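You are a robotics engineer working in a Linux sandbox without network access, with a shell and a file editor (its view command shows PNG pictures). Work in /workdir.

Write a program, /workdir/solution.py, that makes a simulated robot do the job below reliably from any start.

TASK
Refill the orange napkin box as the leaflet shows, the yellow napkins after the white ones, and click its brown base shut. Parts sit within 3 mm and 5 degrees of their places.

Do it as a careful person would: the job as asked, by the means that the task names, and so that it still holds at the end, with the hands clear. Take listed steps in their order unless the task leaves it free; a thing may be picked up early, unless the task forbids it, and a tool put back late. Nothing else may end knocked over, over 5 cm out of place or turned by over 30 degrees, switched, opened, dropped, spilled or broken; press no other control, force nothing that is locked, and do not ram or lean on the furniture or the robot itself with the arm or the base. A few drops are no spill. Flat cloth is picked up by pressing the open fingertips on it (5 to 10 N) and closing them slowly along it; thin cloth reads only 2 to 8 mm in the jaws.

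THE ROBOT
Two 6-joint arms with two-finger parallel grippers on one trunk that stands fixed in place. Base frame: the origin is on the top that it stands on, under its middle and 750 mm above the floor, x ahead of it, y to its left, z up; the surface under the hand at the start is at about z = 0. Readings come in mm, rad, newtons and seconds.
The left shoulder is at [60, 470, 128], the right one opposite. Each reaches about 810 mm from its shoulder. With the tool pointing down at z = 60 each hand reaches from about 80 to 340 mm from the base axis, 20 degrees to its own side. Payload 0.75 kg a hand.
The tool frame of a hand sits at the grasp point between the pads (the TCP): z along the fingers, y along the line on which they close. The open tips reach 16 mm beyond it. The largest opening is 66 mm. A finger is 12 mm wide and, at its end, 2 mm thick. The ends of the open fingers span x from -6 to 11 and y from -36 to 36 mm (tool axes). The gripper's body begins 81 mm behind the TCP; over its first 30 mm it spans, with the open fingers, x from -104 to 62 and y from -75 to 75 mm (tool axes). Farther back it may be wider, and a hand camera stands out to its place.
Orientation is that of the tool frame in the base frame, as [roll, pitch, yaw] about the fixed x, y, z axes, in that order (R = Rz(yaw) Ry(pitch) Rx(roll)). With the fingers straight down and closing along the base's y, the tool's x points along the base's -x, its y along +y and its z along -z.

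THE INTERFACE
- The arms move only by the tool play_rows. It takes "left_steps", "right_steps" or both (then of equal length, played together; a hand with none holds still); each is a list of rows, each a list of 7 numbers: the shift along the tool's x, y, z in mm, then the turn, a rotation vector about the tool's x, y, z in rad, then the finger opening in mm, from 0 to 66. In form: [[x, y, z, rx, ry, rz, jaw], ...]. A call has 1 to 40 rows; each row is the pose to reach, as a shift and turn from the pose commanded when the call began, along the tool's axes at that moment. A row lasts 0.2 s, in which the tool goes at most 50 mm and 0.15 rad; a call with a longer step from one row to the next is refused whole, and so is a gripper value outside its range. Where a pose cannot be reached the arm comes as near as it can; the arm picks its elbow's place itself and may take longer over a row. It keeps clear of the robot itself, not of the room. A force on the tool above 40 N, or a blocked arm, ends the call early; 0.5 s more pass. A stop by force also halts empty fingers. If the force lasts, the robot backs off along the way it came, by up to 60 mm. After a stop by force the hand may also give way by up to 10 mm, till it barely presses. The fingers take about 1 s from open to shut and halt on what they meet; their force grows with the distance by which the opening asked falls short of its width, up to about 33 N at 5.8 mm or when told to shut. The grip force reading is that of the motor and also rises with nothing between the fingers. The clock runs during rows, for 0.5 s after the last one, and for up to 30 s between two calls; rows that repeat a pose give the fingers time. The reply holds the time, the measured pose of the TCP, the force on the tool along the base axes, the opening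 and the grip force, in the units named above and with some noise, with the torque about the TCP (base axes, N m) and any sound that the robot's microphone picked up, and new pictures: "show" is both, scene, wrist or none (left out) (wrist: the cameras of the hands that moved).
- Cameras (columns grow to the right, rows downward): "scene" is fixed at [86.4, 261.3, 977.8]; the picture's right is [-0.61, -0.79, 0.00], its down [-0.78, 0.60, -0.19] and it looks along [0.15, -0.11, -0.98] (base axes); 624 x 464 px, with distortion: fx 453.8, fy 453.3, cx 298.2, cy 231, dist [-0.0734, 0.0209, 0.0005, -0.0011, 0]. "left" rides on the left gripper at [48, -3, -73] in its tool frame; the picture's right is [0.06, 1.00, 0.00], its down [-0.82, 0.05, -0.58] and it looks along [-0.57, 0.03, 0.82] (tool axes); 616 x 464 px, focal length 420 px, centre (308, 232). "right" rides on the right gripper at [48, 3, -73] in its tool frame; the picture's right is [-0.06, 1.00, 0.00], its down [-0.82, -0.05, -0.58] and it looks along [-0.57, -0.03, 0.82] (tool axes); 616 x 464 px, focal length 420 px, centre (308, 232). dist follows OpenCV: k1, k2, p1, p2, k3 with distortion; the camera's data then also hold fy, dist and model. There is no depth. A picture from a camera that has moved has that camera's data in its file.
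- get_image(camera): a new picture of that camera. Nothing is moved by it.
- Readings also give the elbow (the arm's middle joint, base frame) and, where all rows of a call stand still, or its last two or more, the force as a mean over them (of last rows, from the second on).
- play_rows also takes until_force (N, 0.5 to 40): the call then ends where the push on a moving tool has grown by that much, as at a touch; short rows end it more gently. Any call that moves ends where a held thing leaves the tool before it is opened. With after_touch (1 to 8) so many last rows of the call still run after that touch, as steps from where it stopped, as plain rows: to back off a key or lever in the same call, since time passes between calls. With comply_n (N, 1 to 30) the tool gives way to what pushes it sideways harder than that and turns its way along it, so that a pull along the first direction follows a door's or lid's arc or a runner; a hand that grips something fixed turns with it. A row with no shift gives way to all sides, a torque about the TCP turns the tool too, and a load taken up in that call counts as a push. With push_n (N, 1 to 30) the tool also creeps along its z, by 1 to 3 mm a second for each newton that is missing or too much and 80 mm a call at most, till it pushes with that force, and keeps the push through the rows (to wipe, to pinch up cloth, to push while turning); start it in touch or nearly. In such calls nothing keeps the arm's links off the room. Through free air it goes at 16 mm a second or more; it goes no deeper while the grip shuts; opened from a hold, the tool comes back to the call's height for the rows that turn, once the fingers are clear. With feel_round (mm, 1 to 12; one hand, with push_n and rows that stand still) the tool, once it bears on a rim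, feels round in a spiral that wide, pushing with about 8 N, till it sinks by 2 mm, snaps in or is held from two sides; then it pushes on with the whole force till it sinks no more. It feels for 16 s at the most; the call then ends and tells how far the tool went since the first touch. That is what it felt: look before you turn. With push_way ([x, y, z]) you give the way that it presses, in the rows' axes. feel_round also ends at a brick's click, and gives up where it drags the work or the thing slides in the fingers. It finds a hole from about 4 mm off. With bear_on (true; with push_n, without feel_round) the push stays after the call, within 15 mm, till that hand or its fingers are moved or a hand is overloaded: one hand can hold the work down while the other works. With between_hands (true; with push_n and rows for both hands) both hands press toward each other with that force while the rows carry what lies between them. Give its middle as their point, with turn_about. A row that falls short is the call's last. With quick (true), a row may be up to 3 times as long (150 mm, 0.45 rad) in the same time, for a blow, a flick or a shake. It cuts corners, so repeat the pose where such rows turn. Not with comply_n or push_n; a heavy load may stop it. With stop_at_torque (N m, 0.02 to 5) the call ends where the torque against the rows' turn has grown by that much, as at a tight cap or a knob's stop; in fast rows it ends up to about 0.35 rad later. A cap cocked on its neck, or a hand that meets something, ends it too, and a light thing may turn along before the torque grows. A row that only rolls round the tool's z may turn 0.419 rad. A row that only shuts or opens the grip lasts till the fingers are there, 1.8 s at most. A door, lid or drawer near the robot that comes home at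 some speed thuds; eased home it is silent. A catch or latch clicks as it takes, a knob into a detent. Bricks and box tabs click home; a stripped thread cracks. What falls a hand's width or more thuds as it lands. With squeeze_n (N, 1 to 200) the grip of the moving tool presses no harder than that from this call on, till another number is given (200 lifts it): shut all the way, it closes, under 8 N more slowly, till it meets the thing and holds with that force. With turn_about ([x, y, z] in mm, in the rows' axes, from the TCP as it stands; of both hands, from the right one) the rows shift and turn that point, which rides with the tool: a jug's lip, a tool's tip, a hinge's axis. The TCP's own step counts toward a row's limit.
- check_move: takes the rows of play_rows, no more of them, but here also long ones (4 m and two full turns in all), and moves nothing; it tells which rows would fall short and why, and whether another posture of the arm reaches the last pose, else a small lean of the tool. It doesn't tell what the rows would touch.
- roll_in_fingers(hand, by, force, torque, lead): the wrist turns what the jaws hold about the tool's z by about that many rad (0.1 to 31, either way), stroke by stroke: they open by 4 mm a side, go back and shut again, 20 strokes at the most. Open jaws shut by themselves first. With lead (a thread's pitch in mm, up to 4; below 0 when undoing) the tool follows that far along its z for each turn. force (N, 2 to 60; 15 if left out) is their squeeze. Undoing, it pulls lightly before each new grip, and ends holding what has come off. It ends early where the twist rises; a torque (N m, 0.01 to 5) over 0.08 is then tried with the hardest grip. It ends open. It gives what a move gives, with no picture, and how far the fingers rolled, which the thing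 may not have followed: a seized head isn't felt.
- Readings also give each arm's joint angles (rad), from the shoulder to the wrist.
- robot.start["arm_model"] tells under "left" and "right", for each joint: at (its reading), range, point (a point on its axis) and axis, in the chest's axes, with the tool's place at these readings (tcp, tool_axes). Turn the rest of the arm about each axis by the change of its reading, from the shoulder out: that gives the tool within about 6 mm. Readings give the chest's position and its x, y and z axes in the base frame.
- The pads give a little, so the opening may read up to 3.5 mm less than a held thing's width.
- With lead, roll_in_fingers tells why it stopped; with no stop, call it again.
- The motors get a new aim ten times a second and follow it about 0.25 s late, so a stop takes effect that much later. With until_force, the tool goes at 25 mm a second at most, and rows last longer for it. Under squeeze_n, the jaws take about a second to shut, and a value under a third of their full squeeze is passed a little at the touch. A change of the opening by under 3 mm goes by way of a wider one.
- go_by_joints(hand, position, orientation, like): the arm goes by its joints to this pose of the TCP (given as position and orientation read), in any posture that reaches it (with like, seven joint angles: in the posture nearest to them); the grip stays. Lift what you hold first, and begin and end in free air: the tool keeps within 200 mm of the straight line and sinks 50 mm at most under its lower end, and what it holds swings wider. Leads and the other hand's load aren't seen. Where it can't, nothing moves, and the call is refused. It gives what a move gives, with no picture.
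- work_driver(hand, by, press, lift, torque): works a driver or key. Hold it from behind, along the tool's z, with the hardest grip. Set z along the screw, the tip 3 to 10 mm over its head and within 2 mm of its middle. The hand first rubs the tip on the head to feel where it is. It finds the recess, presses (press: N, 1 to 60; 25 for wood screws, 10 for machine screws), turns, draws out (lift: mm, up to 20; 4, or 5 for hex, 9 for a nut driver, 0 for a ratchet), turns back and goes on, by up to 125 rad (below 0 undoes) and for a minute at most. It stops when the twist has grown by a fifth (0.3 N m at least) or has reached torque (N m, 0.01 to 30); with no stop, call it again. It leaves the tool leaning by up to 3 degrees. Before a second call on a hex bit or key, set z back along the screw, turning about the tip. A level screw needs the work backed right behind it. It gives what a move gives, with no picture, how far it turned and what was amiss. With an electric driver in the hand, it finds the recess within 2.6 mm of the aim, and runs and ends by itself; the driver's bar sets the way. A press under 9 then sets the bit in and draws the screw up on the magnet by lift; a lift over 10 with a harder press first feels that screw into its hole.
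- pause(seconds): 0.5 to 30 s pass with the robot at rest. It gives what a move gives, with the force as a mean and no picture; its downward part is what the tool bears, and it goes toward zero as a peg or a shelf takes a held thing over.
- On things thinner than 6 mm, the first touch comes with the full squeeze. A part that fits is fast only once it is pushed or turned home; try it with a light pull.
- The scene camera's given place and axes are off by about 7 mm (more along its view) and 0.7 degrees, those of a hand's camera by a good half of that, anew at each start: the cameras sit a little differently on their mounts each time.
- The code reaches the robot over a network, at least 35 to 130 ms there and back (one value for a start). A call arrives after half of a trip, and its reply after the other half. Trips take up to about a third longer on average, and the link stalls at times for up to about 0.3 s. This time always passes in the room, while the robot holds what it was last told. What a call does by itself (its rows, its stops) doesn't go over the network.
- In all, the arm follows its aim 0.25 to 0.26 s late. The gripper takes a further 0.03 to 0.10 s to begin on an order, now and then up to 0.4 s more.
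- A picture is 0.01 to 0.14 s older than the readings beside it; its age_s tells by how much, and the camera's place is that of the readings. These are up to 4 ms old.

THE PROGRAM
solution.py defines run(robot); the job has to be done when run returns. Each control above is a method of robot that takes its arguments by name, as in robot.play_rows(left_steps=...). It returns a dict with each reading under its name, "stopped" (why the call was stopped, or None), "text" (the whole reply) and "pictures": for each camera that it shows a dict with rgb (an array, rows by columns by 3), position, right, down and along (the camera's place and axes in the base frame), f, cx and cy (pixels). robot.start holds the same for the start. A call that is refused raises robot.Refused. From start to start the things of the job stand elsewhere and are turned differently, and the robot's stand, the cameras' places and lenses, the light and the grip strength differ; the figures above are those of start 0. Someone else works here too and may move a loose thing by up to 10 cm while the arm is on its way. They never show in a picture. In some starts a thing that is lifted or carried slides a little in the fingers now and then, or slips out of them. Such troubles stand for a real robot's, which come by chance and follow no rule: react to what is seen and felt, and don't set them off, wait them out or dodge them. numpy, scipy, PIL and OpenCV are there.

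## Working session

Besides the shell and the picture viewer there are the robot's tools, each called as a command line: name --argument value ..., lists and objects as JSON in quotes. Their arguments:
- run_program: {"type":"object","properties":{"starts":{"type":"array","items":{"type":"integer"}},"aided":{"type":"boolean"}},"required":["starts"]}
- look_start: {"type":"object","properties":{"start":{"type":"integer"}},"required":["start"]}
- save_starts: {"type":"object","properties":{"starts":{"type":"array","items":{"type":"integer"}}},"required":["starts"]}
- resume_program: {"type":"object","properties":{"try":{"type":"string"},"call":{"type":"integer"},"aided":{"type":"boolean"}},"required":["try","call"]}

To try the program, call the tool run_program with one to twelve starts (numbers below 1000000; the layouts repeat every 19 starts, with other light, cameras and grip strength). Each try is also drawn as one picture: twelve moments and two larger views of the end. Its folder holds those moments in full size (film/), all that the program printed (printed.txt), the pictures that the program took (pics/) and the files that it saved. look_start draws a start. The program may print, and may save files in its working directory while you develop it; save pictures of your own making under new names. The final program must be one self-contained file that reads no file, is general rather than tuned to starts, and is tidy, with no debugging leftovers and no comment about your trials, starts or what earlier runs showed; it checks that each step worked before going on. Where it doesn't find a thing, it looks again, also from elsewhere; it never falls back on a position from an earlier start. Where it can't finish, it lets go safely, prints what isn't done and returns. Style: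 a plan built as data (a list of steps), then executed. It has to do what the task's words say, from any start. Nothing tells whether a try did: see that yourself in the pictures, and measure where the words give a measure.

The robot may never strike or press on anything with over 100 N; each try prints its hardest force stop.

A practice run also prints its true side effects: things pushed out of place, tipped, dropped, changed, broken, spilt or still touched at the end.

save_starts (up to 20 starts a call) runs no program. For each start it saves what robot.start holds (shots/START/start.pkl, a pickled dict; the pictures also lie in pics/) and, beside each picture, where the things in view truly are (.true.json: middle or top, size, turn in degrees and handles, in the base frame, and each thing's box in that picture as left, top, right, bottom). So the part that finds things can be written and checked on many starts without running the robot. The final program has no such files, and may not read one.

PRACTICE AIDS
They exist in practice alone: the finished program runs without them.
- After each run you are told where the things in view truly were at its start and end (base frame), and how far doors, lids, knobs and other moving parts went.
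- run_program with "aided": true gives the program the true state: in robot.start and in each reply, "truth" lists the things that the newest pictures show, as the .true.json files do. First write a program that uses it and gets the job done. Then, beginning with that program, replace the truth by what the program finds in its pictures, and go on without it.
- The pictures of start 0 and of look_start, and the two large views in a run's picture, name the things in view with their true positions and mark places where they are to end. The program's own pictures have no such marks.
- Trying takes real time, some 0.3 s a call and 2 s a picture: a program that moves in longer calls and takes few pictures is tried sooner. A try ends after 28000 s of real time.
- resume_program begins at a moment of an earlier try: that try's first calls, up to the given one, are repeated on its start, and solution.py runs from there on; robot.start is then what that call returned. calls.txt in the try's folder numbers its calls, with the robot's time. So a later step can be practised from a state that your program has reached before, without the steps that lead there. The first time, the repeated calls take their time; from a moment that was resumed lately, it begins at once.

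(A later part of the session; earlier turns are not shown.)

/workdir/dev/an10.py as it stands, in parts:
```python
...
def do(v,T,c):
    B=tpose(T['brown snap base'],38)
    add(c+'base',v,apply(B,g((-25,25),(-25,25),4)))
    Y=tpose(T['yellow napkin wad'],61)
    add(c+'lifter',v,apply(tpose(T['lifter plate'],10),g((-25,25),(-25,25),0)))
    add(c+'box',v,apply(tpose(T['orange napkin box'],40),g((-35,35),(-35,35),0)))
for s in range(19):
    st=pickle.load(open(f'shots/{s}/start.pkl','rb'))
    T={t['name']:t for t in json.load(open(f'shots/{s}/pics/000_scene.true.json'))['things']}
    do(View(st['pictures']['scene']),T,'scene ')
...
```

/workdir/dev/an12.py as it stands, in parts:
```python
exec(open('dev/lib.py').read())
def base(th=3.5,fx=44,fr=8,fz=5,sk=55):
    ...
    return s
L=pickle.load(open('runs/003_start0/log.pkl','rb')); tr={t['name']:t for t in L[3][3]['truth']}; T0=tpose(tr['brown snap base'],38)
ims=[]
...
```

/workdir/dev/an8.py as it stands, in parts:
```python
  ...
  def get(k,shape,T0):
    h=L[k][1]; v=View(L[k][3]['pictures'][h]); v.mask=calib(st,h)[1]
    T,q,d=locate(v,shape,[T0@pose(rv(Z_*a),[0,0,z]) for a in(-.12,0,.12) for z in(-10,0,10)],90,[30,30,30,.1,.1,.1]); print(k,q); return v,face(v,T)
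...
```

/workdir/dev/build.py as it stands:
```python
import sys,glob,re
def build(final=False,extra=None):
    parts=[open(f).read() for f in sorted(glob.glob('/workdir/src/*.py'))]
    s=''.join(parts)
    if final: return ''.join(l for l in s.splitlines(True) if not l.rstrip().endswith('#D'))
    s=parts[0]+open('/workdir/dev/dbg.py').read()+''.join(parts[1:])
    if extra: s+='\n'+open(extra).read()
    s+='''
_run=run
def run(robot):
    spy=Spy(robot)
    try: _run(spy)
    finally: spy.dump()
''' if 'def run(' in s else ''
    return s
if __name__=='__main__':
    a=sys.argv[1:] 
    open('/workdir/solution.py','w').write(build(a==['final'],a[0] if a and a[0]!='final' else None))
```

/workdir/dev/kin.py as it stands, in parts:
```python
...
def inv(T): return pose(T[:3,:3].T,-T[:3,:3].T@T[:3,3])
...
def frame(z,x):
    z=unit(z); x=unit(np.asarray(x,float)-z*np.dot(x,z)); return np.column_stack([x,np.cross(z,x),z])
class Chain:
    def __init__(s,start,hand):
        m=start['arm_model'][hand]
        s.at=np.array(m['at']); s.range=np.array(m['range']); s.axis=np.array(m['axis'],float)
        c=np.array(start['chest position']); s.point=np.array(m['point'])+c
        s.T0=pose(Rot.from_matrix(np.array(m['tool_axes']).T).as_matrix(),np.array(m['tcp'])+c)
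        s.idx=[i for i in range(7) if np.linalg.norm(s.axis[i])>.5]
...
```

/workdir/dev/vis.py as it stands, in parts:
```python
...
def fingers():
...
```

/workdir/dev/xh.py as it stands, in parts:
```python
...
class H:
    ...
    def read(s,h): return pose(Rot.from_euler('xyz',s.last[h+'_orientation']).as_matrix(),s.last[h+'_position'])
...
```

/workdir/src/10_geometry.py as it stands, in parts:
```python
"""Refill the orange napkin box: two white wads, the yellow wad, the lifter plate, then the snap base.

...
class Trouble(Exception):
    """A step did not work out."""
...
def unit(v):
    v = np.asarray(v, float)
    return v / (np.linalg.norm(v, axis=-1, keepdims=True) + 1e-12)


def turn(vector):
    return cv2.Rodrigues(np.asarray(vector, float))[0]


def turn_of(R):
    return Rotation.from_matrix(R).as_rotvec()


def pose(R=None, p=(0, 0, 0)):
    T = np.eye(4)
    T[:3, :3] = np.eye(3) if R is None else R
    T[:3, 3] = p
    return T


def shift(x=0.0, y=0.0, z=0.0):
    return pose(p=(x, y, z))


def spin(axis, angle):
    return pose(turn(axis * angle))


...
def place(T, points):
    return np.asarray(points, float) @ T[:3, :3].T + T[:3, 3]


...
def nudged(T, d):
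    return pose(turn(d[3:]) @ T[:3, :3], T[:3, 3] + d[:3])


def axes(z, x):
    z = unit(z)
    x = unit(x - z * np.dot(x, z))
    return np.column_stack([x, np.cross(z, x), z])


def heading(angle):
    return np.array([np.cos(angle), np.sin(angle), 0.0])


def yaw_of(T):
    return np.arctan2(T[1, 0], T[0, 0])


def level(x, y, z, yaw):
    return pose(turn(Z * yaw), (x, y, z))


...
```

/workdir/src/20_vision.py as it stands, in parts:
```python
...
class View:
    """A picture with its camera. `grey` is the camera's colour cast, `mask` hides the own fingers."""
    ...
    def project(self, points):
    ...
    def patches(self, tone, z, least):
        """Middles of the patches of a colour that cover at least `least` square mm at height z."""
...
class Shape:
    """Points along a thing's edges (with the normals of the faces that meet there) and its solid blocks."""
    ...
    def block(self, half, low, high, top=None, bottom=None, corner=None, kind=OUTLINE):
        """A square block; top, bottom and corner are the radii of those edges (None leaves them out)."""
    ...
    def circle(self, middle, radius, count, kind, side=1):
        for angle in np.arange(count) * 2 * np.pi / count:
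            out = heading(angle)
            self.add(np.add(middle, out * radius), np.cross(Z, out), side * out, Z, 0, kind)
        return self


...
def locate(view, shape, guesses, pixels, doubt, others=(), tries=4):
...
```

View /workdir/v/a.png

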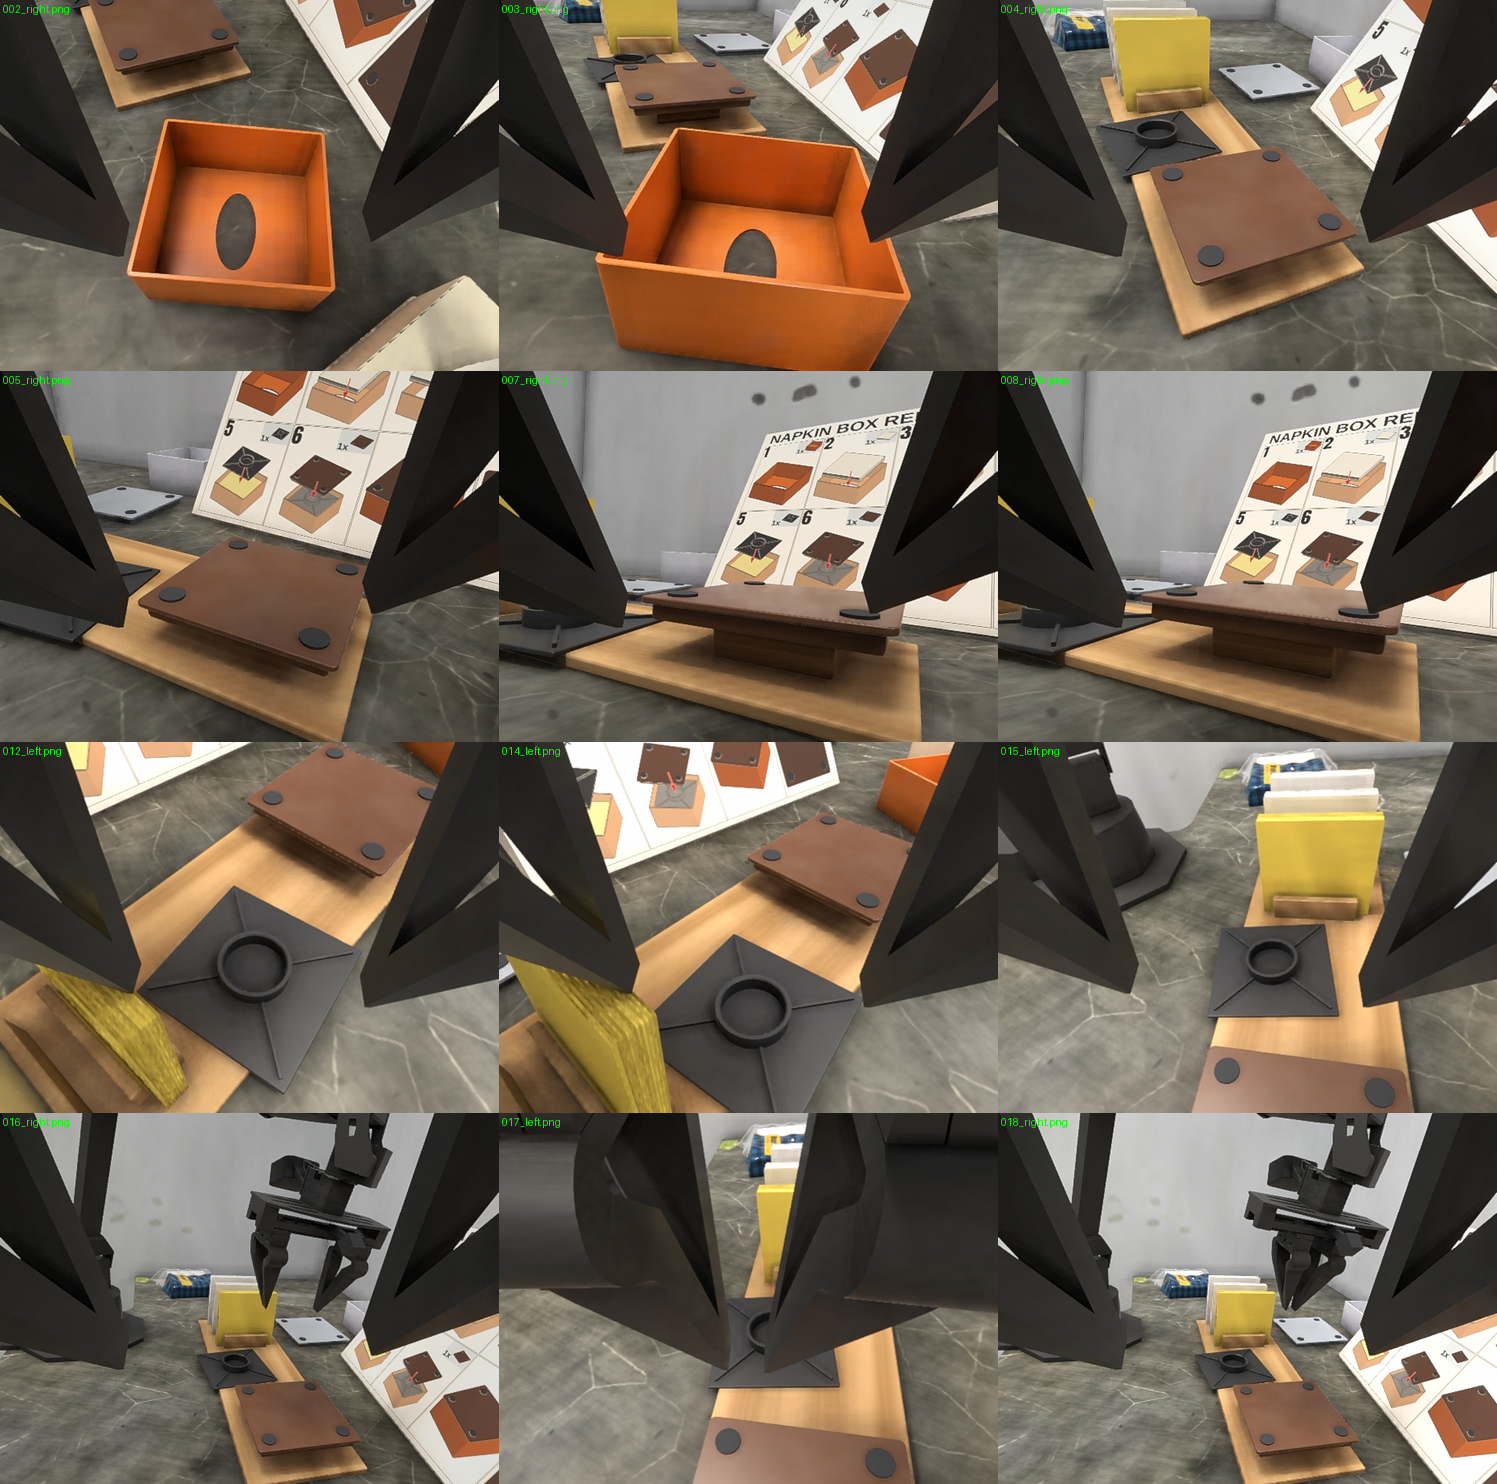

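```bash
cd /workdir && sed -n 1,14p dev/an8.py; python3 dev/an11.py | grep -v "^box\|^base\|^lif"; python3 - <<'E'
import pickle,numpy as np
st,L=pickle.load(open('runs/005_start0/log.pkl','rb'))
for tag,h,T,r in L[-5:]: print(r['left_position'],r['left_orientation'],r['left_joint angles'],r['left_contact_force'],r['time_s'])
for tag,h,T,r in L[-5:]: print(r['right_position'],r['right_orientation'],r['right_joint angles'],r['right_contact_force'])
print(L[-4][3]['text'])
for tag,h,T,r in L[3:30]:
    if 'right' in r.get('pictures',{}): p=r['pictures']['right']; print(p['position'],p['right'],p['along'],r['right_orientation'],r['right_grip_width'])
E
```

```text
import pickle,sys
exec(open('dev/kin.py').read()); exec(open('dev/vis.py').read())
from PIL import Image
np.set_printoptions(precision=2,suppress=True,linewidth=200)
BOX=Shape().block(58,0,60,r=1,corner=3).done('orange')
BASE=Shape().block(59.5,0,3.5,r=1,corner=4,edges='t').done('brown')
LIFT=Shape().block(52,0,3,r=.5,corner=1,edges='tb').done('dark')
def tpose(t,z): return pose(rv(Z_*np.radians(t['yaw'])),np.r_[t['centre'][:2],z])
def rect(v,T,z,x0,x1,y0,y1,k=10,plane='xy',c=0):
    a,b=np.meshgrid(np.arange(x0,x1,1/k),np.arange(y1,y0,-1/k))
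    P=np.stack([a,b,a*0+z],-1) if plane=='xy' else np.stack([a*0+z,a,b],-1) if plane=='yz' else np.stack([a,a*0+z,b],-1)
    uv=v.project(apply(T,P)).astype(np.float32)
    im=cv2.remap(v.raw,uv[...,0],uv[...,1],cv2.INTER_CUBIC); im=(255*np.clip(im/np.percentile(im,99),0,1)**.8).astype(np.uint8)
    for x in range(int(np.ceil(x0/5))*5,int(x1),5):
0 right 13 dq [ 1.2 -0.5 -0.5 -4.1  0.4 -5.9] rms 0.20
    const [3.5 3.6 0.3] rms 1.75
    const+play [ 3.4  3.6  0.2  0.1 -0.8 -1.5] rms 1.72
    J+play [ 14.2  15.6 -22.3 -35.4   4.4  -1.   -1.8  -0.2] rms 1.32
    const+J+play [ -0.7   4.6  -3.2  13.7  10.9 -27.  -49.4  26.   -0.4  -1.    0.1] rms 1.18
0 left 12 dq [-1.  -1.5 -1.5  4.1  2.2  1.6] rms 0.55
    const [-0.9  0.1  2.3] rms 3.36
    const+play [-0.6 -0.   2.5  4.1  1.4  1.7] rms 3.28
    J+play [-18.5 -13.6   9.6  47.   -8.3   5.1  -0.6   2.2] rms 1.64
    const+J+play [ -1.2   0.5   2.4 -19.9  -9.5  13.5  47.4 -18.    4.3  -0.6   2. ] rms 1.61
1 right 11 dq [ 1.1  0.7  0.7 -2.  -1.2 -1.8] rms 0.18
    const [-3.1  1.7  6.9] rms 1.37
    const+play [-3.1  1.8  7.   1.   0.5  1.6] rms 1.33
    J+play [ 16.9  -7.6 -13.2 -16.6  11.    2.1   0.8   2.5] rms 1.41
    const+J+play [-11.2  -2.5   8.9  -0.5   8.4  -4.3 -28.  -30.5   0.1  -0.2   2.5] rms 0.98
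1 left 13 dq [-0.9 -0.8 -0.8  2.6  1.2  2.5] rms 0.42
    const [-1.4  0.4  1.8] rms 2.60
    const+play [-1.1  0.4  1.9  2.8  3.7  0.9] rms 2.48
    J+play [-11.6  -9.8   5.4  31.8  -2.2   2.3   2.7   0.3] rms 1.72
    const+J+play [ -0.2   2.   -2.7 -11.8  -8.3  -4.8  37.7   2.5   1.4   2.4   0.3] rms 1.70
7 right 13 dq [-0.7 -0.7 -0.7  2.5 -0.2 -1.6] rms 0.24
    const [-6.3  5.4  1. ] rms 0.83
    const+play [-6.2  5.4  1.   1.1  1.1 -0.4] rms 0.75
    J+play [ -2.   -5.5   3.2  44.7 -15.3   0.5   1.2  -0.5] rms 0.44
    const+J+play [ -4.9  -0.1  -1.5  -5.5  -3.7  -4.   29.1 -18.    0.2   0.9   0.1] rms 0.37
7 left 13 dq [ 0.1  0.3  0.3 -0.1  0.   2. ] rms 0.61
    const [ 2.4  4.  -2.8] rms 2.22
    const+play [ 2.2  4.  -2.8 -1.7  1.9  2.2] rms 2.17
    J+play [-7.4  4.3  1.1 -3.4 14.5 -0.5  3.3  2.7] rms 2.02
    const+J+play [ 7.9 -0.9  0.3  5.2 -3.   8.9  2.7 25.6  1.6  4.1  2.6] rms 1.81
[243.6, -6.0, 157.9] [2.396, 0.017, 0.361] [1.194, 0.127, 0.0, 1.831, 0.052, 0.44, -1.62] [-2.9, 5.6, -1.5] 151.5
[256.2, 4.3, 159.1] [2.362, -0.033, 0.358] [1.169, 0.101, 0.0, 1.88, 0.016, 0.38, -1.641] [2.2, -8.1, 0.1] 152.6
[256.3, 4.7, 159.1] [2.362, -0.033, 0.358] [1.169, 0.099, 0.0, 1.881, 0.016, 0.38, -1.641] [2.1, -5.9, -0.3] 155.2
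[256.5, 5.2, 159.3] [2.362, -0.033, 0.358] [1.169, 0.099, 0.0, 1.881, 0.016, 0.379, -1.641] [2.4, -6.1, -0.4] 157.7
[256.6, 5.4, 159.6] [2.36, -0.033, 0.359] [1.168, 0.098, 0.0, 1.883, 0.016, 0.379, -1.642] [2.3, -4.2, -0.6] 160.3
[248.8, -303.3, 301.1] [3.138, 1.061, -1.752] [-0.031, -0.677, 0.0, 2.251, 1.056, 1.443, -1.499] [-0.3, 0.4, 0.4]
[248.8, -303.3, 301.1] [3.138, 1.061, -1.752] [-0.031, -0.677, 0.0, 2.251, 1.056, 1.443, -1.499] [0.2, -0.4, -0.1]
[248.8, -303.3, 301.1] [3.138, 1.061, -1.752] [-0.031, -0.679, 0.0, 2.251, 1.056, 1.443, -1.499] [0.3, 0.8, 0.0]
[248.8, -303.3, 301.1] [3.138, 1.061, -1.752] [-0.031, -0.679, 0.0, 2.251, 1.056, 1.443, -1.499] [0.4, 0.1, -0.1]
[248.8, -303.3, 301.1] [3.138, 1.061, -1.752] [-0.031, -0.679, 0.0, 2.251, 1.056, 1.443, -1.499] [0.7, -1.2, 0.2]
time_s: 152.6
left_position: [256.2, 4.3, 159.1]
left_orientation: [2.362, -0.033, 0.358]
left_contact_force: [2.2, -8.1, 0.1]
left_mean force: [2.23, -7.15, 0.2]
left_torque: [0.22, 0.14, 0.05]
left_grip_width: 39.9
left_gripper_force: 0.0
left_joint angles: [1.169, 0.101, 0.0, 1.88, 0.016, 0.38, -1.641]
left_elbow: [95.2, 386.6, 417.9]
right_position: [248.8, -303.3, 301.1]
right_orientation: [3.138, 1.061, -1.752]
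right_contact_force: [0.2, -0.4, -0.1]
right_mean force: [-0.28, 0.05, -0.28]
right_torque: [-0.01, 0.0, 0.05]
right_grip_width: 65.8
right_gripper_force: 0.1
right_joint angles: [-0.031, -0.677, 0.0, 2.251, 1.056, 1.443, -1.499]
right_elbow: [-81.7, -464.7, 395.7]
left joints allow a turn about the tool's z of: [1.396, -4.712]
chest position: [-0.0, -0.1, 128.1]
chest axes: [[1.0, 0.0, 0.0], [0.0, 1.0, 0.0], [0.0, 0.0, 1.0]]
[ 188.7 -247.5  349.1] [-0.4768  0.8774  0.0547] [0.8699 0.462  0.1724] [-3.141, 1.133, -2.62] 66.0
[ 188.5 -247.4  349.2] [-0.4769  0.8774  0.0539] [0.8691 0.4615 0.1783] [-3.138, 1.14, -2.618] 56.2
[ 188.3 -247.4  349. ] [-0.4766  0.8773  0.058 ] [0.8695 0.4605 0.1789] [3.135, 1.14, -2.627] 46.0
[ 188.4 -247.7  349.1] [-0.4769  0.8771  0.0575] [0.8691 0.4608 0.1796] [3.136, 1.141, -2.625] 36.1
[ 188.3 -247.7  349.3] [-0.4768  0.8772  0.0572] [0.869  0.4607 0.1804] [3.136, 1.141, -2.625] 25.8
[ 188.1 -247.9  349.5] [-0.4768  0.8772  0.0572] [0.869  0.4606 0.1807] [3.136, 1.141, -2.625] 14.0
```

```bash
cd /workdir && cat > src/30_things.py <<'E'

# ---------------------------------------------------------------- the things of the job

RIM, INSIDE, FLOOR = 60.0, 55.5, 2.5    # box: height, half its inner width, its floor's thickness
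WAD_HALF, WAD_THICK = 52.5, 14.0
BOARD, PEDESTAL = 8.0, 38.0             # heights on which the lifter and the base's flange lie
FLANGE, SKIRT, SKIRT_DEPTH = 59.5, 55.0, 8.0
RING, RING_TOP = 22.5, 14.3

BOX = Shape('orange').block(58, 0, RIM, top=.35, bottom=1.7, corner=3.1)
BOX_WALLS = [((-58, -58, 0), (-INSIDE, 58, RIM)), ((INSIDE, -58, 0), (58, 58, RIM)),
             ((-58, -58, 0), (58, -INSIDE, RIM)), ((-58, INSIDE, 0), (58, 58, RIM))]
WADS = {tone: Shape(tone).block(WAD_HALF, 0, WAD_THICK, top=.7, bottom=.7, corner=.7)
        for tone in ('white', 'yellow')}
LIFTER = (Shape('dark').block(52, 0, 2, top=.3, bottom=.3)
          .circle(Z * RING_TOP, RING, 28, CREASE).circle(Z * RING_TOP, 19.7, 28, CREASE, -1))
BASE = Shape('brown').block(FLANGE, 0, 3.5, top=.7, bottom=.7).block(SKIRT, -SKIRT_DEPTH, 0, bottom=.4)
for foot in range(4):
    BASE.circle(heading((foot + .5) * np.pi / 2) * 62.3 + Z * 5, 8, 16, SPOT)

# The inner face of a fully open finger, in the tool's frame.
FINGER = np.array([[17.1, 53.4, -26], [9.4, 33, 16.5], [-.8, 33, 16.3], [-16.4, 37.2, -26]])


def finger_outlines(eye):
    shape = Shape('dark')
    for corners in (FINGER, FINGER * [1, -1, 1]):
        for a, b in zip(corners, corners[1:]):
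            for point in a + np.linspace(.08, .92, int(np.linalg.norm(b - a) / 1.2))[:, None] * (b - a):
                sight = unit(eye - point)
                out = unit(np.cross(b - a, sight))
                out *= np.sign(out @ (point - corners.mean(0)))
                shape.add(point, unit(b - a), unit(out + sight), unit(out - sight))
    return shape


def finger_mask(view):
    mask = np.zeros((view.height, view.width), np.uint8)
    for corners in (FINGER, FINGER * [1, -1, 1]):
        uv = view.project(corners)
        uv[[0, 3]] = uv[[1, 2]] + unit(uv[[0, 3]] - uv[[1, 2]]) * 900
        cv2.fillPoly(mask, [uv.round().astype(np.int32)], 1)
    return cv2.dilate(mask, np.ones((9, 9))) > 0

E
cat > dev/t1.py <<'E'
exec(open('dev/lib.py').read())
import time
UP=spin(Y,-np.pi/2)@shift(z=-7)
def spot(view,shape,z,zp,least,rest=np.eye(4),period=90):
    best=Fit(np.eye(4))
    for p in view.patches(shape.tone,zp,least):
        if not(80<p[0]<520 and -330<p[1]<650): continue
        g=[level(p[0],p[1],z,a*DEG)@rest for a in range(0,period,9)]
        f=locate(view,shape,g,40*view.f[0]/np.linalg.norm(p-view.eye),[20,20,3,.01,.01,.2],tries=2)
        if f.merit>best.merit: best=f
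    return best
for s in range(19):
    st=pickle.load(open(f'shots/{s}/start.pkl','rb'))
    T={t['name']:t for t in json.load(open(f'shots/{s}/pics/000_scene.true.json'))['things']}
    v=View(st['pictures']['scene']); t0=time.time(); out=[]
    for name,a in (('orange napkin box',(BOX,0,35,3000)),('brown snap base',(BASE,38,41,3000)),('yellow napkin wad',(WADS['yellow'],61,75,600,UP,180))):
        f=spot(v,*a); t=T.get(name)
        out.append('%s %.2f %s %.1f'%(name[:3],f.share,(f.T[:2,3]-t['centre'][:2]).round(),(yaw_of(f.T@inv(UP) if len(a)>4 else f.T)/DEG-t['yaw']+45)%90-45))
    print(s,' | '.join(out),round(time.time()-t0,1))
E
python3 dev/t1.py
```

```text
0 ora 0.52 [-12.  -3.] 0.4 | bro 0.92 [-11.  -3.] -0.6 | yel 0.91 [-10.   3.] -1.7 0.4
1 ora 0.80 [-10.  -8.] 0.2 | bro 0.94 [-9. -9.] -0.0 | yel 0.79 [-9. -4.] 1.5 0.3
2 ora 0.97 [ 14. -14.] -0.1 | bro 0.93 [ 13. -14.] -0.1 | yel 0.93 [14. -6.] -1.1 0.3
3 ora 0.99 [22.  4.] 0.2 | bro 0.85 [18.  5.] 0.6 | yel 0.67 [15. 12.] 0.9 0.3
4 ora 1.00 [-3.  8.] 0.8 | bro 0.82 [-7.  7.] 0.8 | yel 0.95 [-10.  14.] 3.2 0.3
5 ora 0.94 [ 6. -2.] -0.1 | bro 0.95 [ 6. -5.] -0.5 | yel 0.94 [ 6. -3.] 1.4 0.3
6 ora 1.00 [11. 12.] 0.0 | bro 0.92 [10. 11.] 0.1 | yel 0.78 [12. 18.] 1.6 0.3
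7 ora 1.00 [-5. -6.] -0.5 | bro 0.89 [-5. -7.] 0.1 | yel 0.90 [-4. -1.] 2.0 0.4
8 ora 0.94 [7. 3.] 0.0 | bro 0.92 [7. 6.] -0.2 | yel 0.93 [ 8. 15.] -0.5 0.4
9 ora 0.99 [ 0. -1.] 0.5 | bro 0.95 [-3.  2.] 0.6 | yel 0.78 [-5.  9.] -2.7 0.3
10 ora 1.00 [ 12. -11.] -0.4 | bro 0.81 [ 11. -12.] 0.3 | yel 0.94 [ 9. -7.] -1.5 0.3
11 ora 1.00 [ 4. 13.] -0.1 | bro 0.83 [ 5. 13.] 0.1 | yel 0.92 [ 7. 22.] -2.4 0.3
12 ora 1.00 [-8.  6.] 0.5 | bro 0.99 [-9.  7.] 0.1 | yel 0.71 [-7. 15.] -2.2 0.3
13 ora 0.99 [-13. -10.] -1.1 | bro 0.57 [-21. -19.] -0.9 | yel 0.68 [-28. -26.] 0.1 0.3
14 ora 0.60 [15. -2.] 0.1 | bro 0.87 [13. -2.] -0.4 | yel 0.85 [12.  4.] 0.9 0.3
15 ora 1.00 [ -2. -11.] -0.6 | bro 0.89 [ -2. -15.] -1.0 | yel 0.83 [  2. -12.] 1.6 0.3
16 ora 0.99 [-8.  1.] -0.0 | bro 0.77 [-9.  2.] 0.0 | yel 0.72 [-12.   6.] 0.2 0.4
17 ora 1.00 [-5.  9.] 0.9 | bro 0.96 [-7.  9.] 0.9 | yel 0.76 [-9. 17.] 1.2 0.3
18 ora 0.95 [ 7. 11.] 0.7 | bro 0.99 [ 6. 13.] 0.5 | yel 0.83 [ 4. 19.] 2.0 0.4
```

```bash
cd /workdir && cat > src/40_arm.py <<'E'

# ---------------------------------------------------------------- the arms

class Chain:
    """An arm's six joints. `offsets` are the joints' reading errors, as far as they turn the tool."""

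    def __init__(self, start, hand):
        model = start['arm_model'][hand]
        chest = pose(np.transpose(start['chest axes']), start['chest position'])
        self.used = np.any(model['axis'], axis=1)
        self.zero = np.array(model['at'])[self.used]
        self.low, self.high = np.array(model['range'])[self.used].T
        self.axis = unit(np.array(model['axis'])[self.used] @ chest[:3, :3].T)
        self.point = place(chest, model['point'])[self.used]
        tip = chest @ pose(np.transpose(model['tool_axes']), model['tcp'])
        self.tip = pose(Rotation.from_matrix(tip[:3, :3]).as_matrix(), tip[:3, 3])
        self.offsets = np.zeros(6)

    def forward(self, q):
        """The tool's pose as it reads, and the joints' axes and places."""
        R, p, axis, point = np.eye(3), np.zeros(3), np.zeros((6, 3)), np.zeros((6, 3))
        for k, angle in enumerate(q - self.zero):
            axis[k], point[k] = R @ self.axis[k], R @ self.point[k] + p
            R = R @ turn(self.axis[k] * angle)
            p = point[k] - R @ self.point[k]
        return pose(R, p) @ self.tip, axis, point

    def tool(self, q, true=True):
        T, axis, point = self.forward(q)
        sweep = np.cross(axis, T[:3, 3] - point)
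        if true:
            turned, axis, _ = self.forward(q + self.offsets)
            T[:3, :3] = turned[:3, :3]
        return T, np.hstack([sweep, axis]).T

    def solve(self, T, q, true=True):
        """Joint angles near q that give the pose, and by how many mm they miss it."""
        scale = np.repeat([1.0, 200.0], 3)
        for _ in range(40):
            reached, J = self.tool(q, true)
            miss = gap(T, reached) * scale
            if np.linalg.norm(miss) < .05:
                break
            J = J * scale[:, None]
            step = np.linalg.solve(J.T @ J + 16 * np.eye(6), J.T @ miss)
            q = np.clip(q + step / max(1, np.abs(step).max() / .4), self.low + .03, self.high - .03)
        return q, np.linalg.norm(miss)

    def posture(self, T, q):
        """Like solve, but from afar: tries the wrist bent either way and keeps the one nearer to q."""
        wrist = T[:3, 3] - 200 * T[:3, 2] - self.point[1]
        waist = np.arctan2(wrist[1], wrist[0]) * np.sign(self.axis[0, 2])
        found = []
        for bend in (.8, -.8):
            seed = np.array([waist, 0, 1.5, 0, bend, 0])
            twist = turn_of(self.forward(seed)[0][:3, :3].T @ T[:3, :3])[2]
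            seed[5] = np.clip(twist * np.sign(self.axis[5] @ self.tip[:3, 2]), -2.9, 2.9)
            found.append(self.solve(T, seed))
        return min(found, key=lambda f: 10 * f[1] + np.abs(f[0] - q).max())


class Arm:
    """One arm with its hand and camera. It drives each joint past its friction to make it arrive."""

    def __init__(self, robot, hand):
        self.robot, self.hand, self.chain = robot, hand, Chain(robot.start, hand)
        self.jaw = 66.0
        self.offset_doubt = np.diag(np.square(np.array([1, 1, 1, 3, 2, 3]) * DEG))
        self.drag = np.column_stack([np.zeros(6), [.0035, .014, .008, .002, .004, .003]])     # sag, friction
        self.drag_doubt = np.array([np.diag([.01, .3 * friction]) ** 2 for friction in self.drag[:, 1]])
        self.take(robot.start)
        self.command = self.reading
        self.fit_camera(robot.start['pictures'][hand])

    def take(self, reply):
        self.reply = reply
        self.reading = pose(Rotation.from_euler('xyz', reply[self.hand + '_orientation']).as_matrix(),
                            reply[self.hand + '_position'])
        joints = np.array(reply[self.hand + '_joint angles'])[self.chain.used]
        self.q = self.chain.solve(self.reading, joints, true=False)[0]
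        self.width = reply[self.hand + '_grip_width']

    @property
    def tool(self):
        return self.chain.tool(self.q)[0]

    def fit_camera(self, picture):
        """Find where the camera sits on the hand from the outline of the open fingers."""
        view = View(picture)
        view.pose = inv(self.reading) @ view.pose
        fit = locate(view, finger_outlines(view.eye), [shift(z=z) for z in range(-6, 7, 3)], 36,
                     [5, 5, 5, .003, .003, .003], tries=5)
        dbg(self.hand, 'fingers', fit.share, d6(gap(fit.T, np.eye(4))))  #D
        view.pose = self.mount = inv(fit.T) @ view.pose if fit.share > .3 else view.pose
        self.grey, self.mask = view.grey, finger_mask(view)

    def view(self):
        view = View(self.robot.get_image(camera=self.hand)['pictures'][self.hand], self.grey)
        view.pose, view.mask = self.tool @ self.mount, self.mask
        return view

    def learn_turn(self, seen, true, doubt):
        """A thing was seen at one pose and truly stands turned like the other: correct the joint offsets."""
        in_tool, J = inv(self.tool) @ seen, self.chain.tool(self.q)[1][3:]
        P = self.offset_doubt + np.eye(6) * (.2 * DEG) ** 2
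        gain = P @ J.T @ np.linalg.inv(J @ P @ J.T + np.diag(np.square(doubt)))
        self.chain.offsets = self.chain.offsets + gain @ gap(true, seen)[3:]
        self.offset_doubt = P - gain @ J @ P
        return self.tool @ in_tool

    def learn_drag(self, sent, way, travel):
        for k in np.flatnonzero(way):
            P, H = self.drag_doubt[k], np.array([1, way[k]])
            P[0, 0] += (self.drag[k, 1] * min(travel, 1)) ** 2 + 1e-7
            gain = P @ H / (H @ P @ H + 1e-6)
            self.drag[k] += gain * (sent[k] - self.q[k] - H @ self.drag[k])
            self.drag[k, 1] = np.clip(self.drag[k, 1], .001, .04)
            P -= np.outer(gain, H @ P)

    def play(self, poses, jaws, **options):
        """Send commanded poses as rows."""
        for first in range(0, len(poses), 40):
            steps = [inv(self.command) @ T for T in poses[first:first + 40]]
            rows = [np.r_[S[:3, 3], turn_of(S[:3, :3]), jaw].tolist() for S, jaw in zip(steps, jaws[first:])]
            self.take(self.robot.play_rows(**{self.hand + '_steps': rows}, **options))
            self.command, self.jaw = self.command @ steps[-1], rows[-1][6]
            if self.reply['stopped']:
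                self.command = self.reading
                self.drag_doubt[:, 0, 0] += 1e-4
                return self.reply['stopped']
        return None

    def follow(self, path, jaw=None, pace=1.0, free=True, **options):
        """Run along a list of joint angles, then leave the motors at the middle of their friction."""
        knots = np.array([self.q] + list(path))
        tips = [self.chain.forward(q)[0] for q in knots]
        spans = [gap(B, A) for A, B in zip(tips, tips[1:])]
        cost = np.cumsum([0] + [max(np.linalg.norm(d[:3]) / 26, np.linalg.norm(d[3:]) / .08,
                                    np.abs(dq).max() / .15, 1e-6) for d, dq in zip(spans, np.diff(knots, axis=0))])
        rows = cost[-1] / pace
        ramp = min(3.0, max(rows, 1.0))
        times = np.linspace(0, 1, int(np.ceil(rows + ramp)) * 2 + 1)[1::2]
        speed = np.minimum(np.minimum(times, 1 - times) * len(times) / ramp, 1)
        joints = np.array([np.interp(np.cumsum(speed) / speed.sum() * cost[-1], cost, k) for k in knots.T]).T
        ways, way, turned = [], np.zeros(6), self.q
        for q in joints:
            moved = np.abs(q - turned) > .0006
            way, turned = np.where(moved, np.sign(q - turned), way), np.where(moved, q, turned)
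            ways.append(way)
        sag, friction = self.drag.T
        sent = [q + sag + friction * way for q, way in zip(joints, ways[1:] + ways[-1:])]
        poses = []
        for q in sent + sent[-1:] * 2 + [joints[-1] + sag]:
            poses += between(poses[-1] if poses else self.command, self.chain.forward(q)[0], 48, .14)
        jaws = np.interp(range(1, len(poses) + 1), [0, len(sent)], [self.jaw, self.jaw if jaw is None else jaw])
        stopped = self.play(poses, jaws, **options)
        if stopped and 'until_force' not in options:
            raise Trouble(f'the {self.hand} arm was stopped: {stopped}')
        if free and not stopped:
            self.learn_drag(sent[-1], way, np.abs(knots[-1] - knots[0]).max())
        return stopped

    def line(self, *targets):
        """Joint angles along straight lines through these poses."""
        path, q, at = [], self.q, self.tool
        for target in targets:
            for T in between(at, target, 15, .06):
                q, miss = self.chain.solve(T, q)
                if miss > 6:
                    raise Trouble(f'the {self.hand} arm cannot reach {T[:3, 3].round()}')
                path.append(q)
            at = target
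        return path

    def move(self, *targets, within=None, **options):
        """Go straight through the poses; with `within`, correct till the tool is that near to the last."""
        stopped = self.follow(self.line(*targets), **options)
        for _ in range(3 if within else 0):
            miss = gap(targets[-1], self.tool)
            dbg('  miss', self.hand, d6(miss))  #D
            if np.linalg.norm(miss[:3]) + 50 * np.linalg.norm(miss[3:]) < within:
                break
            self.follow(self.line(targets[-1]))
        return stopped

    def grip(self, jaw, **options):
        self.play([self.command] * 2, [jaw] * 2, **options)
        return self.width


def between(A, B, step, angle):
    """Evenly spaced poses from A (left out) to B."""
    d = gap(B, A)
    count = int(max(np.linalg.norm(d[:3]) / step, np.linalg.norm(d[3:]) / angle)) + 1
    return [nudged(A, d * k / count) for k in range(1, count + 1)]

E
cat > dev/t2.py <<'E'
exec(open('dev/lib.py').read())
import time,types
st=pickle.load(open('shots/0/start.pkl','rb'))
L=Chain(st,'left'); R=Chain(st,'right')
np.set_printoptions(precision=0,suppress=True,linewidth=200)
q0=L.zero
for box in([305,-72],[175,-116],[339,-72],[211,-47],[224,-131]):
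  plane=np.degrees(np.arctan2(box[1]-470,box[0]-60)); print('box',box,round(plane))
  for name,th,back,z in(('wad',40,28,68),('wad',55,5,85),('base',20,48,82)):
    for psi in(-60,-45,-20,0,20,45,60):
      h=heading((plane+psi)*DEG); zz=h*np.cos(th*DEG)-Z*np.sin(th*DEG); o=[]
      for g in((0,-25,25) if name=='wad' else (0,)):
        T=pose(axes(zz,np.cross(h,Z)),np.r_[box,z]-h*back)@spin(Y,g*DEG)
        q,m=L.posture(T,q0); o.append('%s %.0f'%(q[3:]/DEG,m))
      if box==[305,-72] or psi in(-45,45): print('  ',name,th,psi,(q[:3]/DEG),' | '.join(o))
E
time python3 dev/t2.py
```

```text
box [305, -72] -66
   wad 40 -60 [48. 68. 14.] [54. 67. -9.] 0 | [ 76.  34. -31.] 0 | [ 53. 108.  11.] 90
   wad 40 -45 [47. 53. 52.] [60. 50. -7.] 0 | [ 93.  17. -35.] 0 | [54. 85.  5.] 0
   wad 40 -20 [49. 36. 83.] [71. 23.  2.] 0 | [ 75. -12.   5.] 0 | [65. 56.  5.] 0
   wad 40 0 [55. 28. 98.] [ 1.  3. 88.] 0 | [101. -34.  -5.] 0 | [79. 34.  5.] 0
   wad 40 20 [ 63.  25. 105.] [109. -23.  -2.] 0 | [115. -56.  -5.] 0 | [105.  12.  -5.] 0
   wad 40 45 [ 74.  26. 102.] [120. -50.   7.] 0 | [126. -85.  -5.] 0 | [ 87. -17.  35.] 0
   wad 40 60 [79. 31. 94.] [126. -67.   9.] 0 | [ 124. -103.  -20.] 28 | [104. -34.  31.] 0
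   wad 55 -60 [53. 58. 27.] [35. 70.  9.] 0 | [36. 31.  6.] 0 | [ 38. 106.  15.] 51
   wad 55 -45 [52. 63. 23.] [34. 57. 21.] 0 | [14. 22. 39.] 0 | [42. 98. 28.] 0
   wad 55 -20 [53. 42. 63.] [23. 39. 51.] 0 | [-34.  29. 108.] 0 | [44. 67. 34.] 0
   wad 55 0 [56. 33. 79.] [ 0. 33. 90.] 0 | [-44.  47. 133.] 0 | [44. 47. 47.] 0
   wad 55 20 [60. 28. 87.] [-23.  39. 129.] 0 | [-44.  67. 146.] 0 | [34. 29. 72.] 0
   wad 55 45 [68. 27. 89.] [-34.  57. 159.] 0 | [-42.  98. 152.] 0 | [-14.  22. 140.] 0
   wad 55 60 [72. 29. 86.] [-35.  70. 170.] 0 | [ 139. -103.  -23.] 46 | [144. -31.  -6.] 0
   base 20 -60 [42. 46. 73.] [ 75.  75. -26.] 0
   base 20 -45 [44. 36. 93.] [ 88.  59. -34.] 0
   base 20 -20 [ 53.  25. 113.] [126.  38. -55.] 0
   base 20 0 [ 66.  22. 118.] [ -0. -31.  90.] 0
   base 20 20 [ 78.  25. 113.] [ 54. -38.  55.] 0
   base 20 45 [87. 36. 93.] [ 92. -59.  33.] 0
   base 20 60 [89. 46. 73.] [105. -75.  26.] 0
box [175, -116] -79
   wad 40 -45 [61. 54. 51.] [60. 50. -6.] 0 | [ 92.  17. -34.] 0 | [54. 85.  5.] 0
   wad 40 45 [ 87.  27. 102.] [120. -50.   6.] 0 | [126. -85.  -5.] 0 | [ 88. -17.  34.] 0
   wad 55 -45 [66. 65. 18.] [34. 57. 21.] 0 | [14. 23. 40.] 0 | [ 42. 100.  30.] 0
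   wad 55 45 [81. 28. 89.] [-34.  57. 159.] 0 | [-42. 100. 150.] 0 | [-14.  22. 140.] 0
   base 20 -45 [58. 36. 92.] [ 88.  59. -33.] 0
   base 20 45 [100.  36.  92.] [ 92. -59.  33.] 0
box [339, -72] -63
   wad 40 -45 [45. 57. 44.] [59. 51. -4.] 0 | [ 87.  17. -29.] 0 | [54. 87.  8.] 0
   wad 40 45 [70. 28. 98.] [121. -51.   4.] 0 | [-54.  87. 172.] 0 | [ 93. -17.  29.] 0
   wad 55 -45 [50. 60. 28.] [33. 59. 23.] 0 | [13. 24. 41.] 0 | [41. 96. 26.] 39
   wad 55 45 [65. 30. 85.] [-33.  59. 157.] 0 | [-41.  93. 155.] 14 | [-13.  24. 139.] 0
   base 20 -45 [42. 38. 88.] [ 87.  59. -31.] 0
   base 20 45 [83. 38. 88.] [ 93. -59.  31.] 0
box [211, -47] -74
   wad 40 -45 [53. 41. 75.] [ 65.  48. -16.] 0 | [109.  19. -53.] 0 | [55. 80. -5.] 0
   wad 40 45 [ 83.  18. 116.] [115. -48.  16.] 0 | [125. -80.   5.] 0 | [ 71. -19.  53.] 0
   wad 55 -45 [59. 43. 61.] [37. 51. 14.] 0 | [20. 17. 33.] 0 | [42. 85. 15.] 0
   wad 55 45 [ 76.  18. 105.] [-37.  51. 166.] 0 | [-42.  85. 165.] 0 | [-20.  17. 146.] 0
   base 20 -45 [ 50.  29. 107.] [ 90.  61. -41.] 0
   base 20 45 [ 98.  29. 107.] [ 90. -61.  41.] 0
box [224, -131] -75
   wad 40 -45 [57. 62. 33.] [57. 52. -1.] 0 | [ 82.  17. -24.] 0 | [54. 90. 13.] 0
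   wad 40 45 [82. 30. 95.] [123. -52.   1.] 0 | [-54.  90. 167.] 0 | [ 98. -17.  24.] 0
   wad 55 -45 [62. 59. 27.] [32. 61. 25.] 0 | [12. 26. 42.] 0 | [41. 96. 27.] 49
   wad 55 45 [77. 32. 81.] [-32.  61. 155.] 0 | [ 138. -103.  -35.] 34 | [-12.  26. 138.] 0
   base 20 -45 [55. 40. 85.] [ 86.  59. -29.] 0
   base 20 45 [95. 40. 85.] [ 94. -59.  29.] 0
real	0m3.026s
user	0m2.959s
sys	0m0.075s
```

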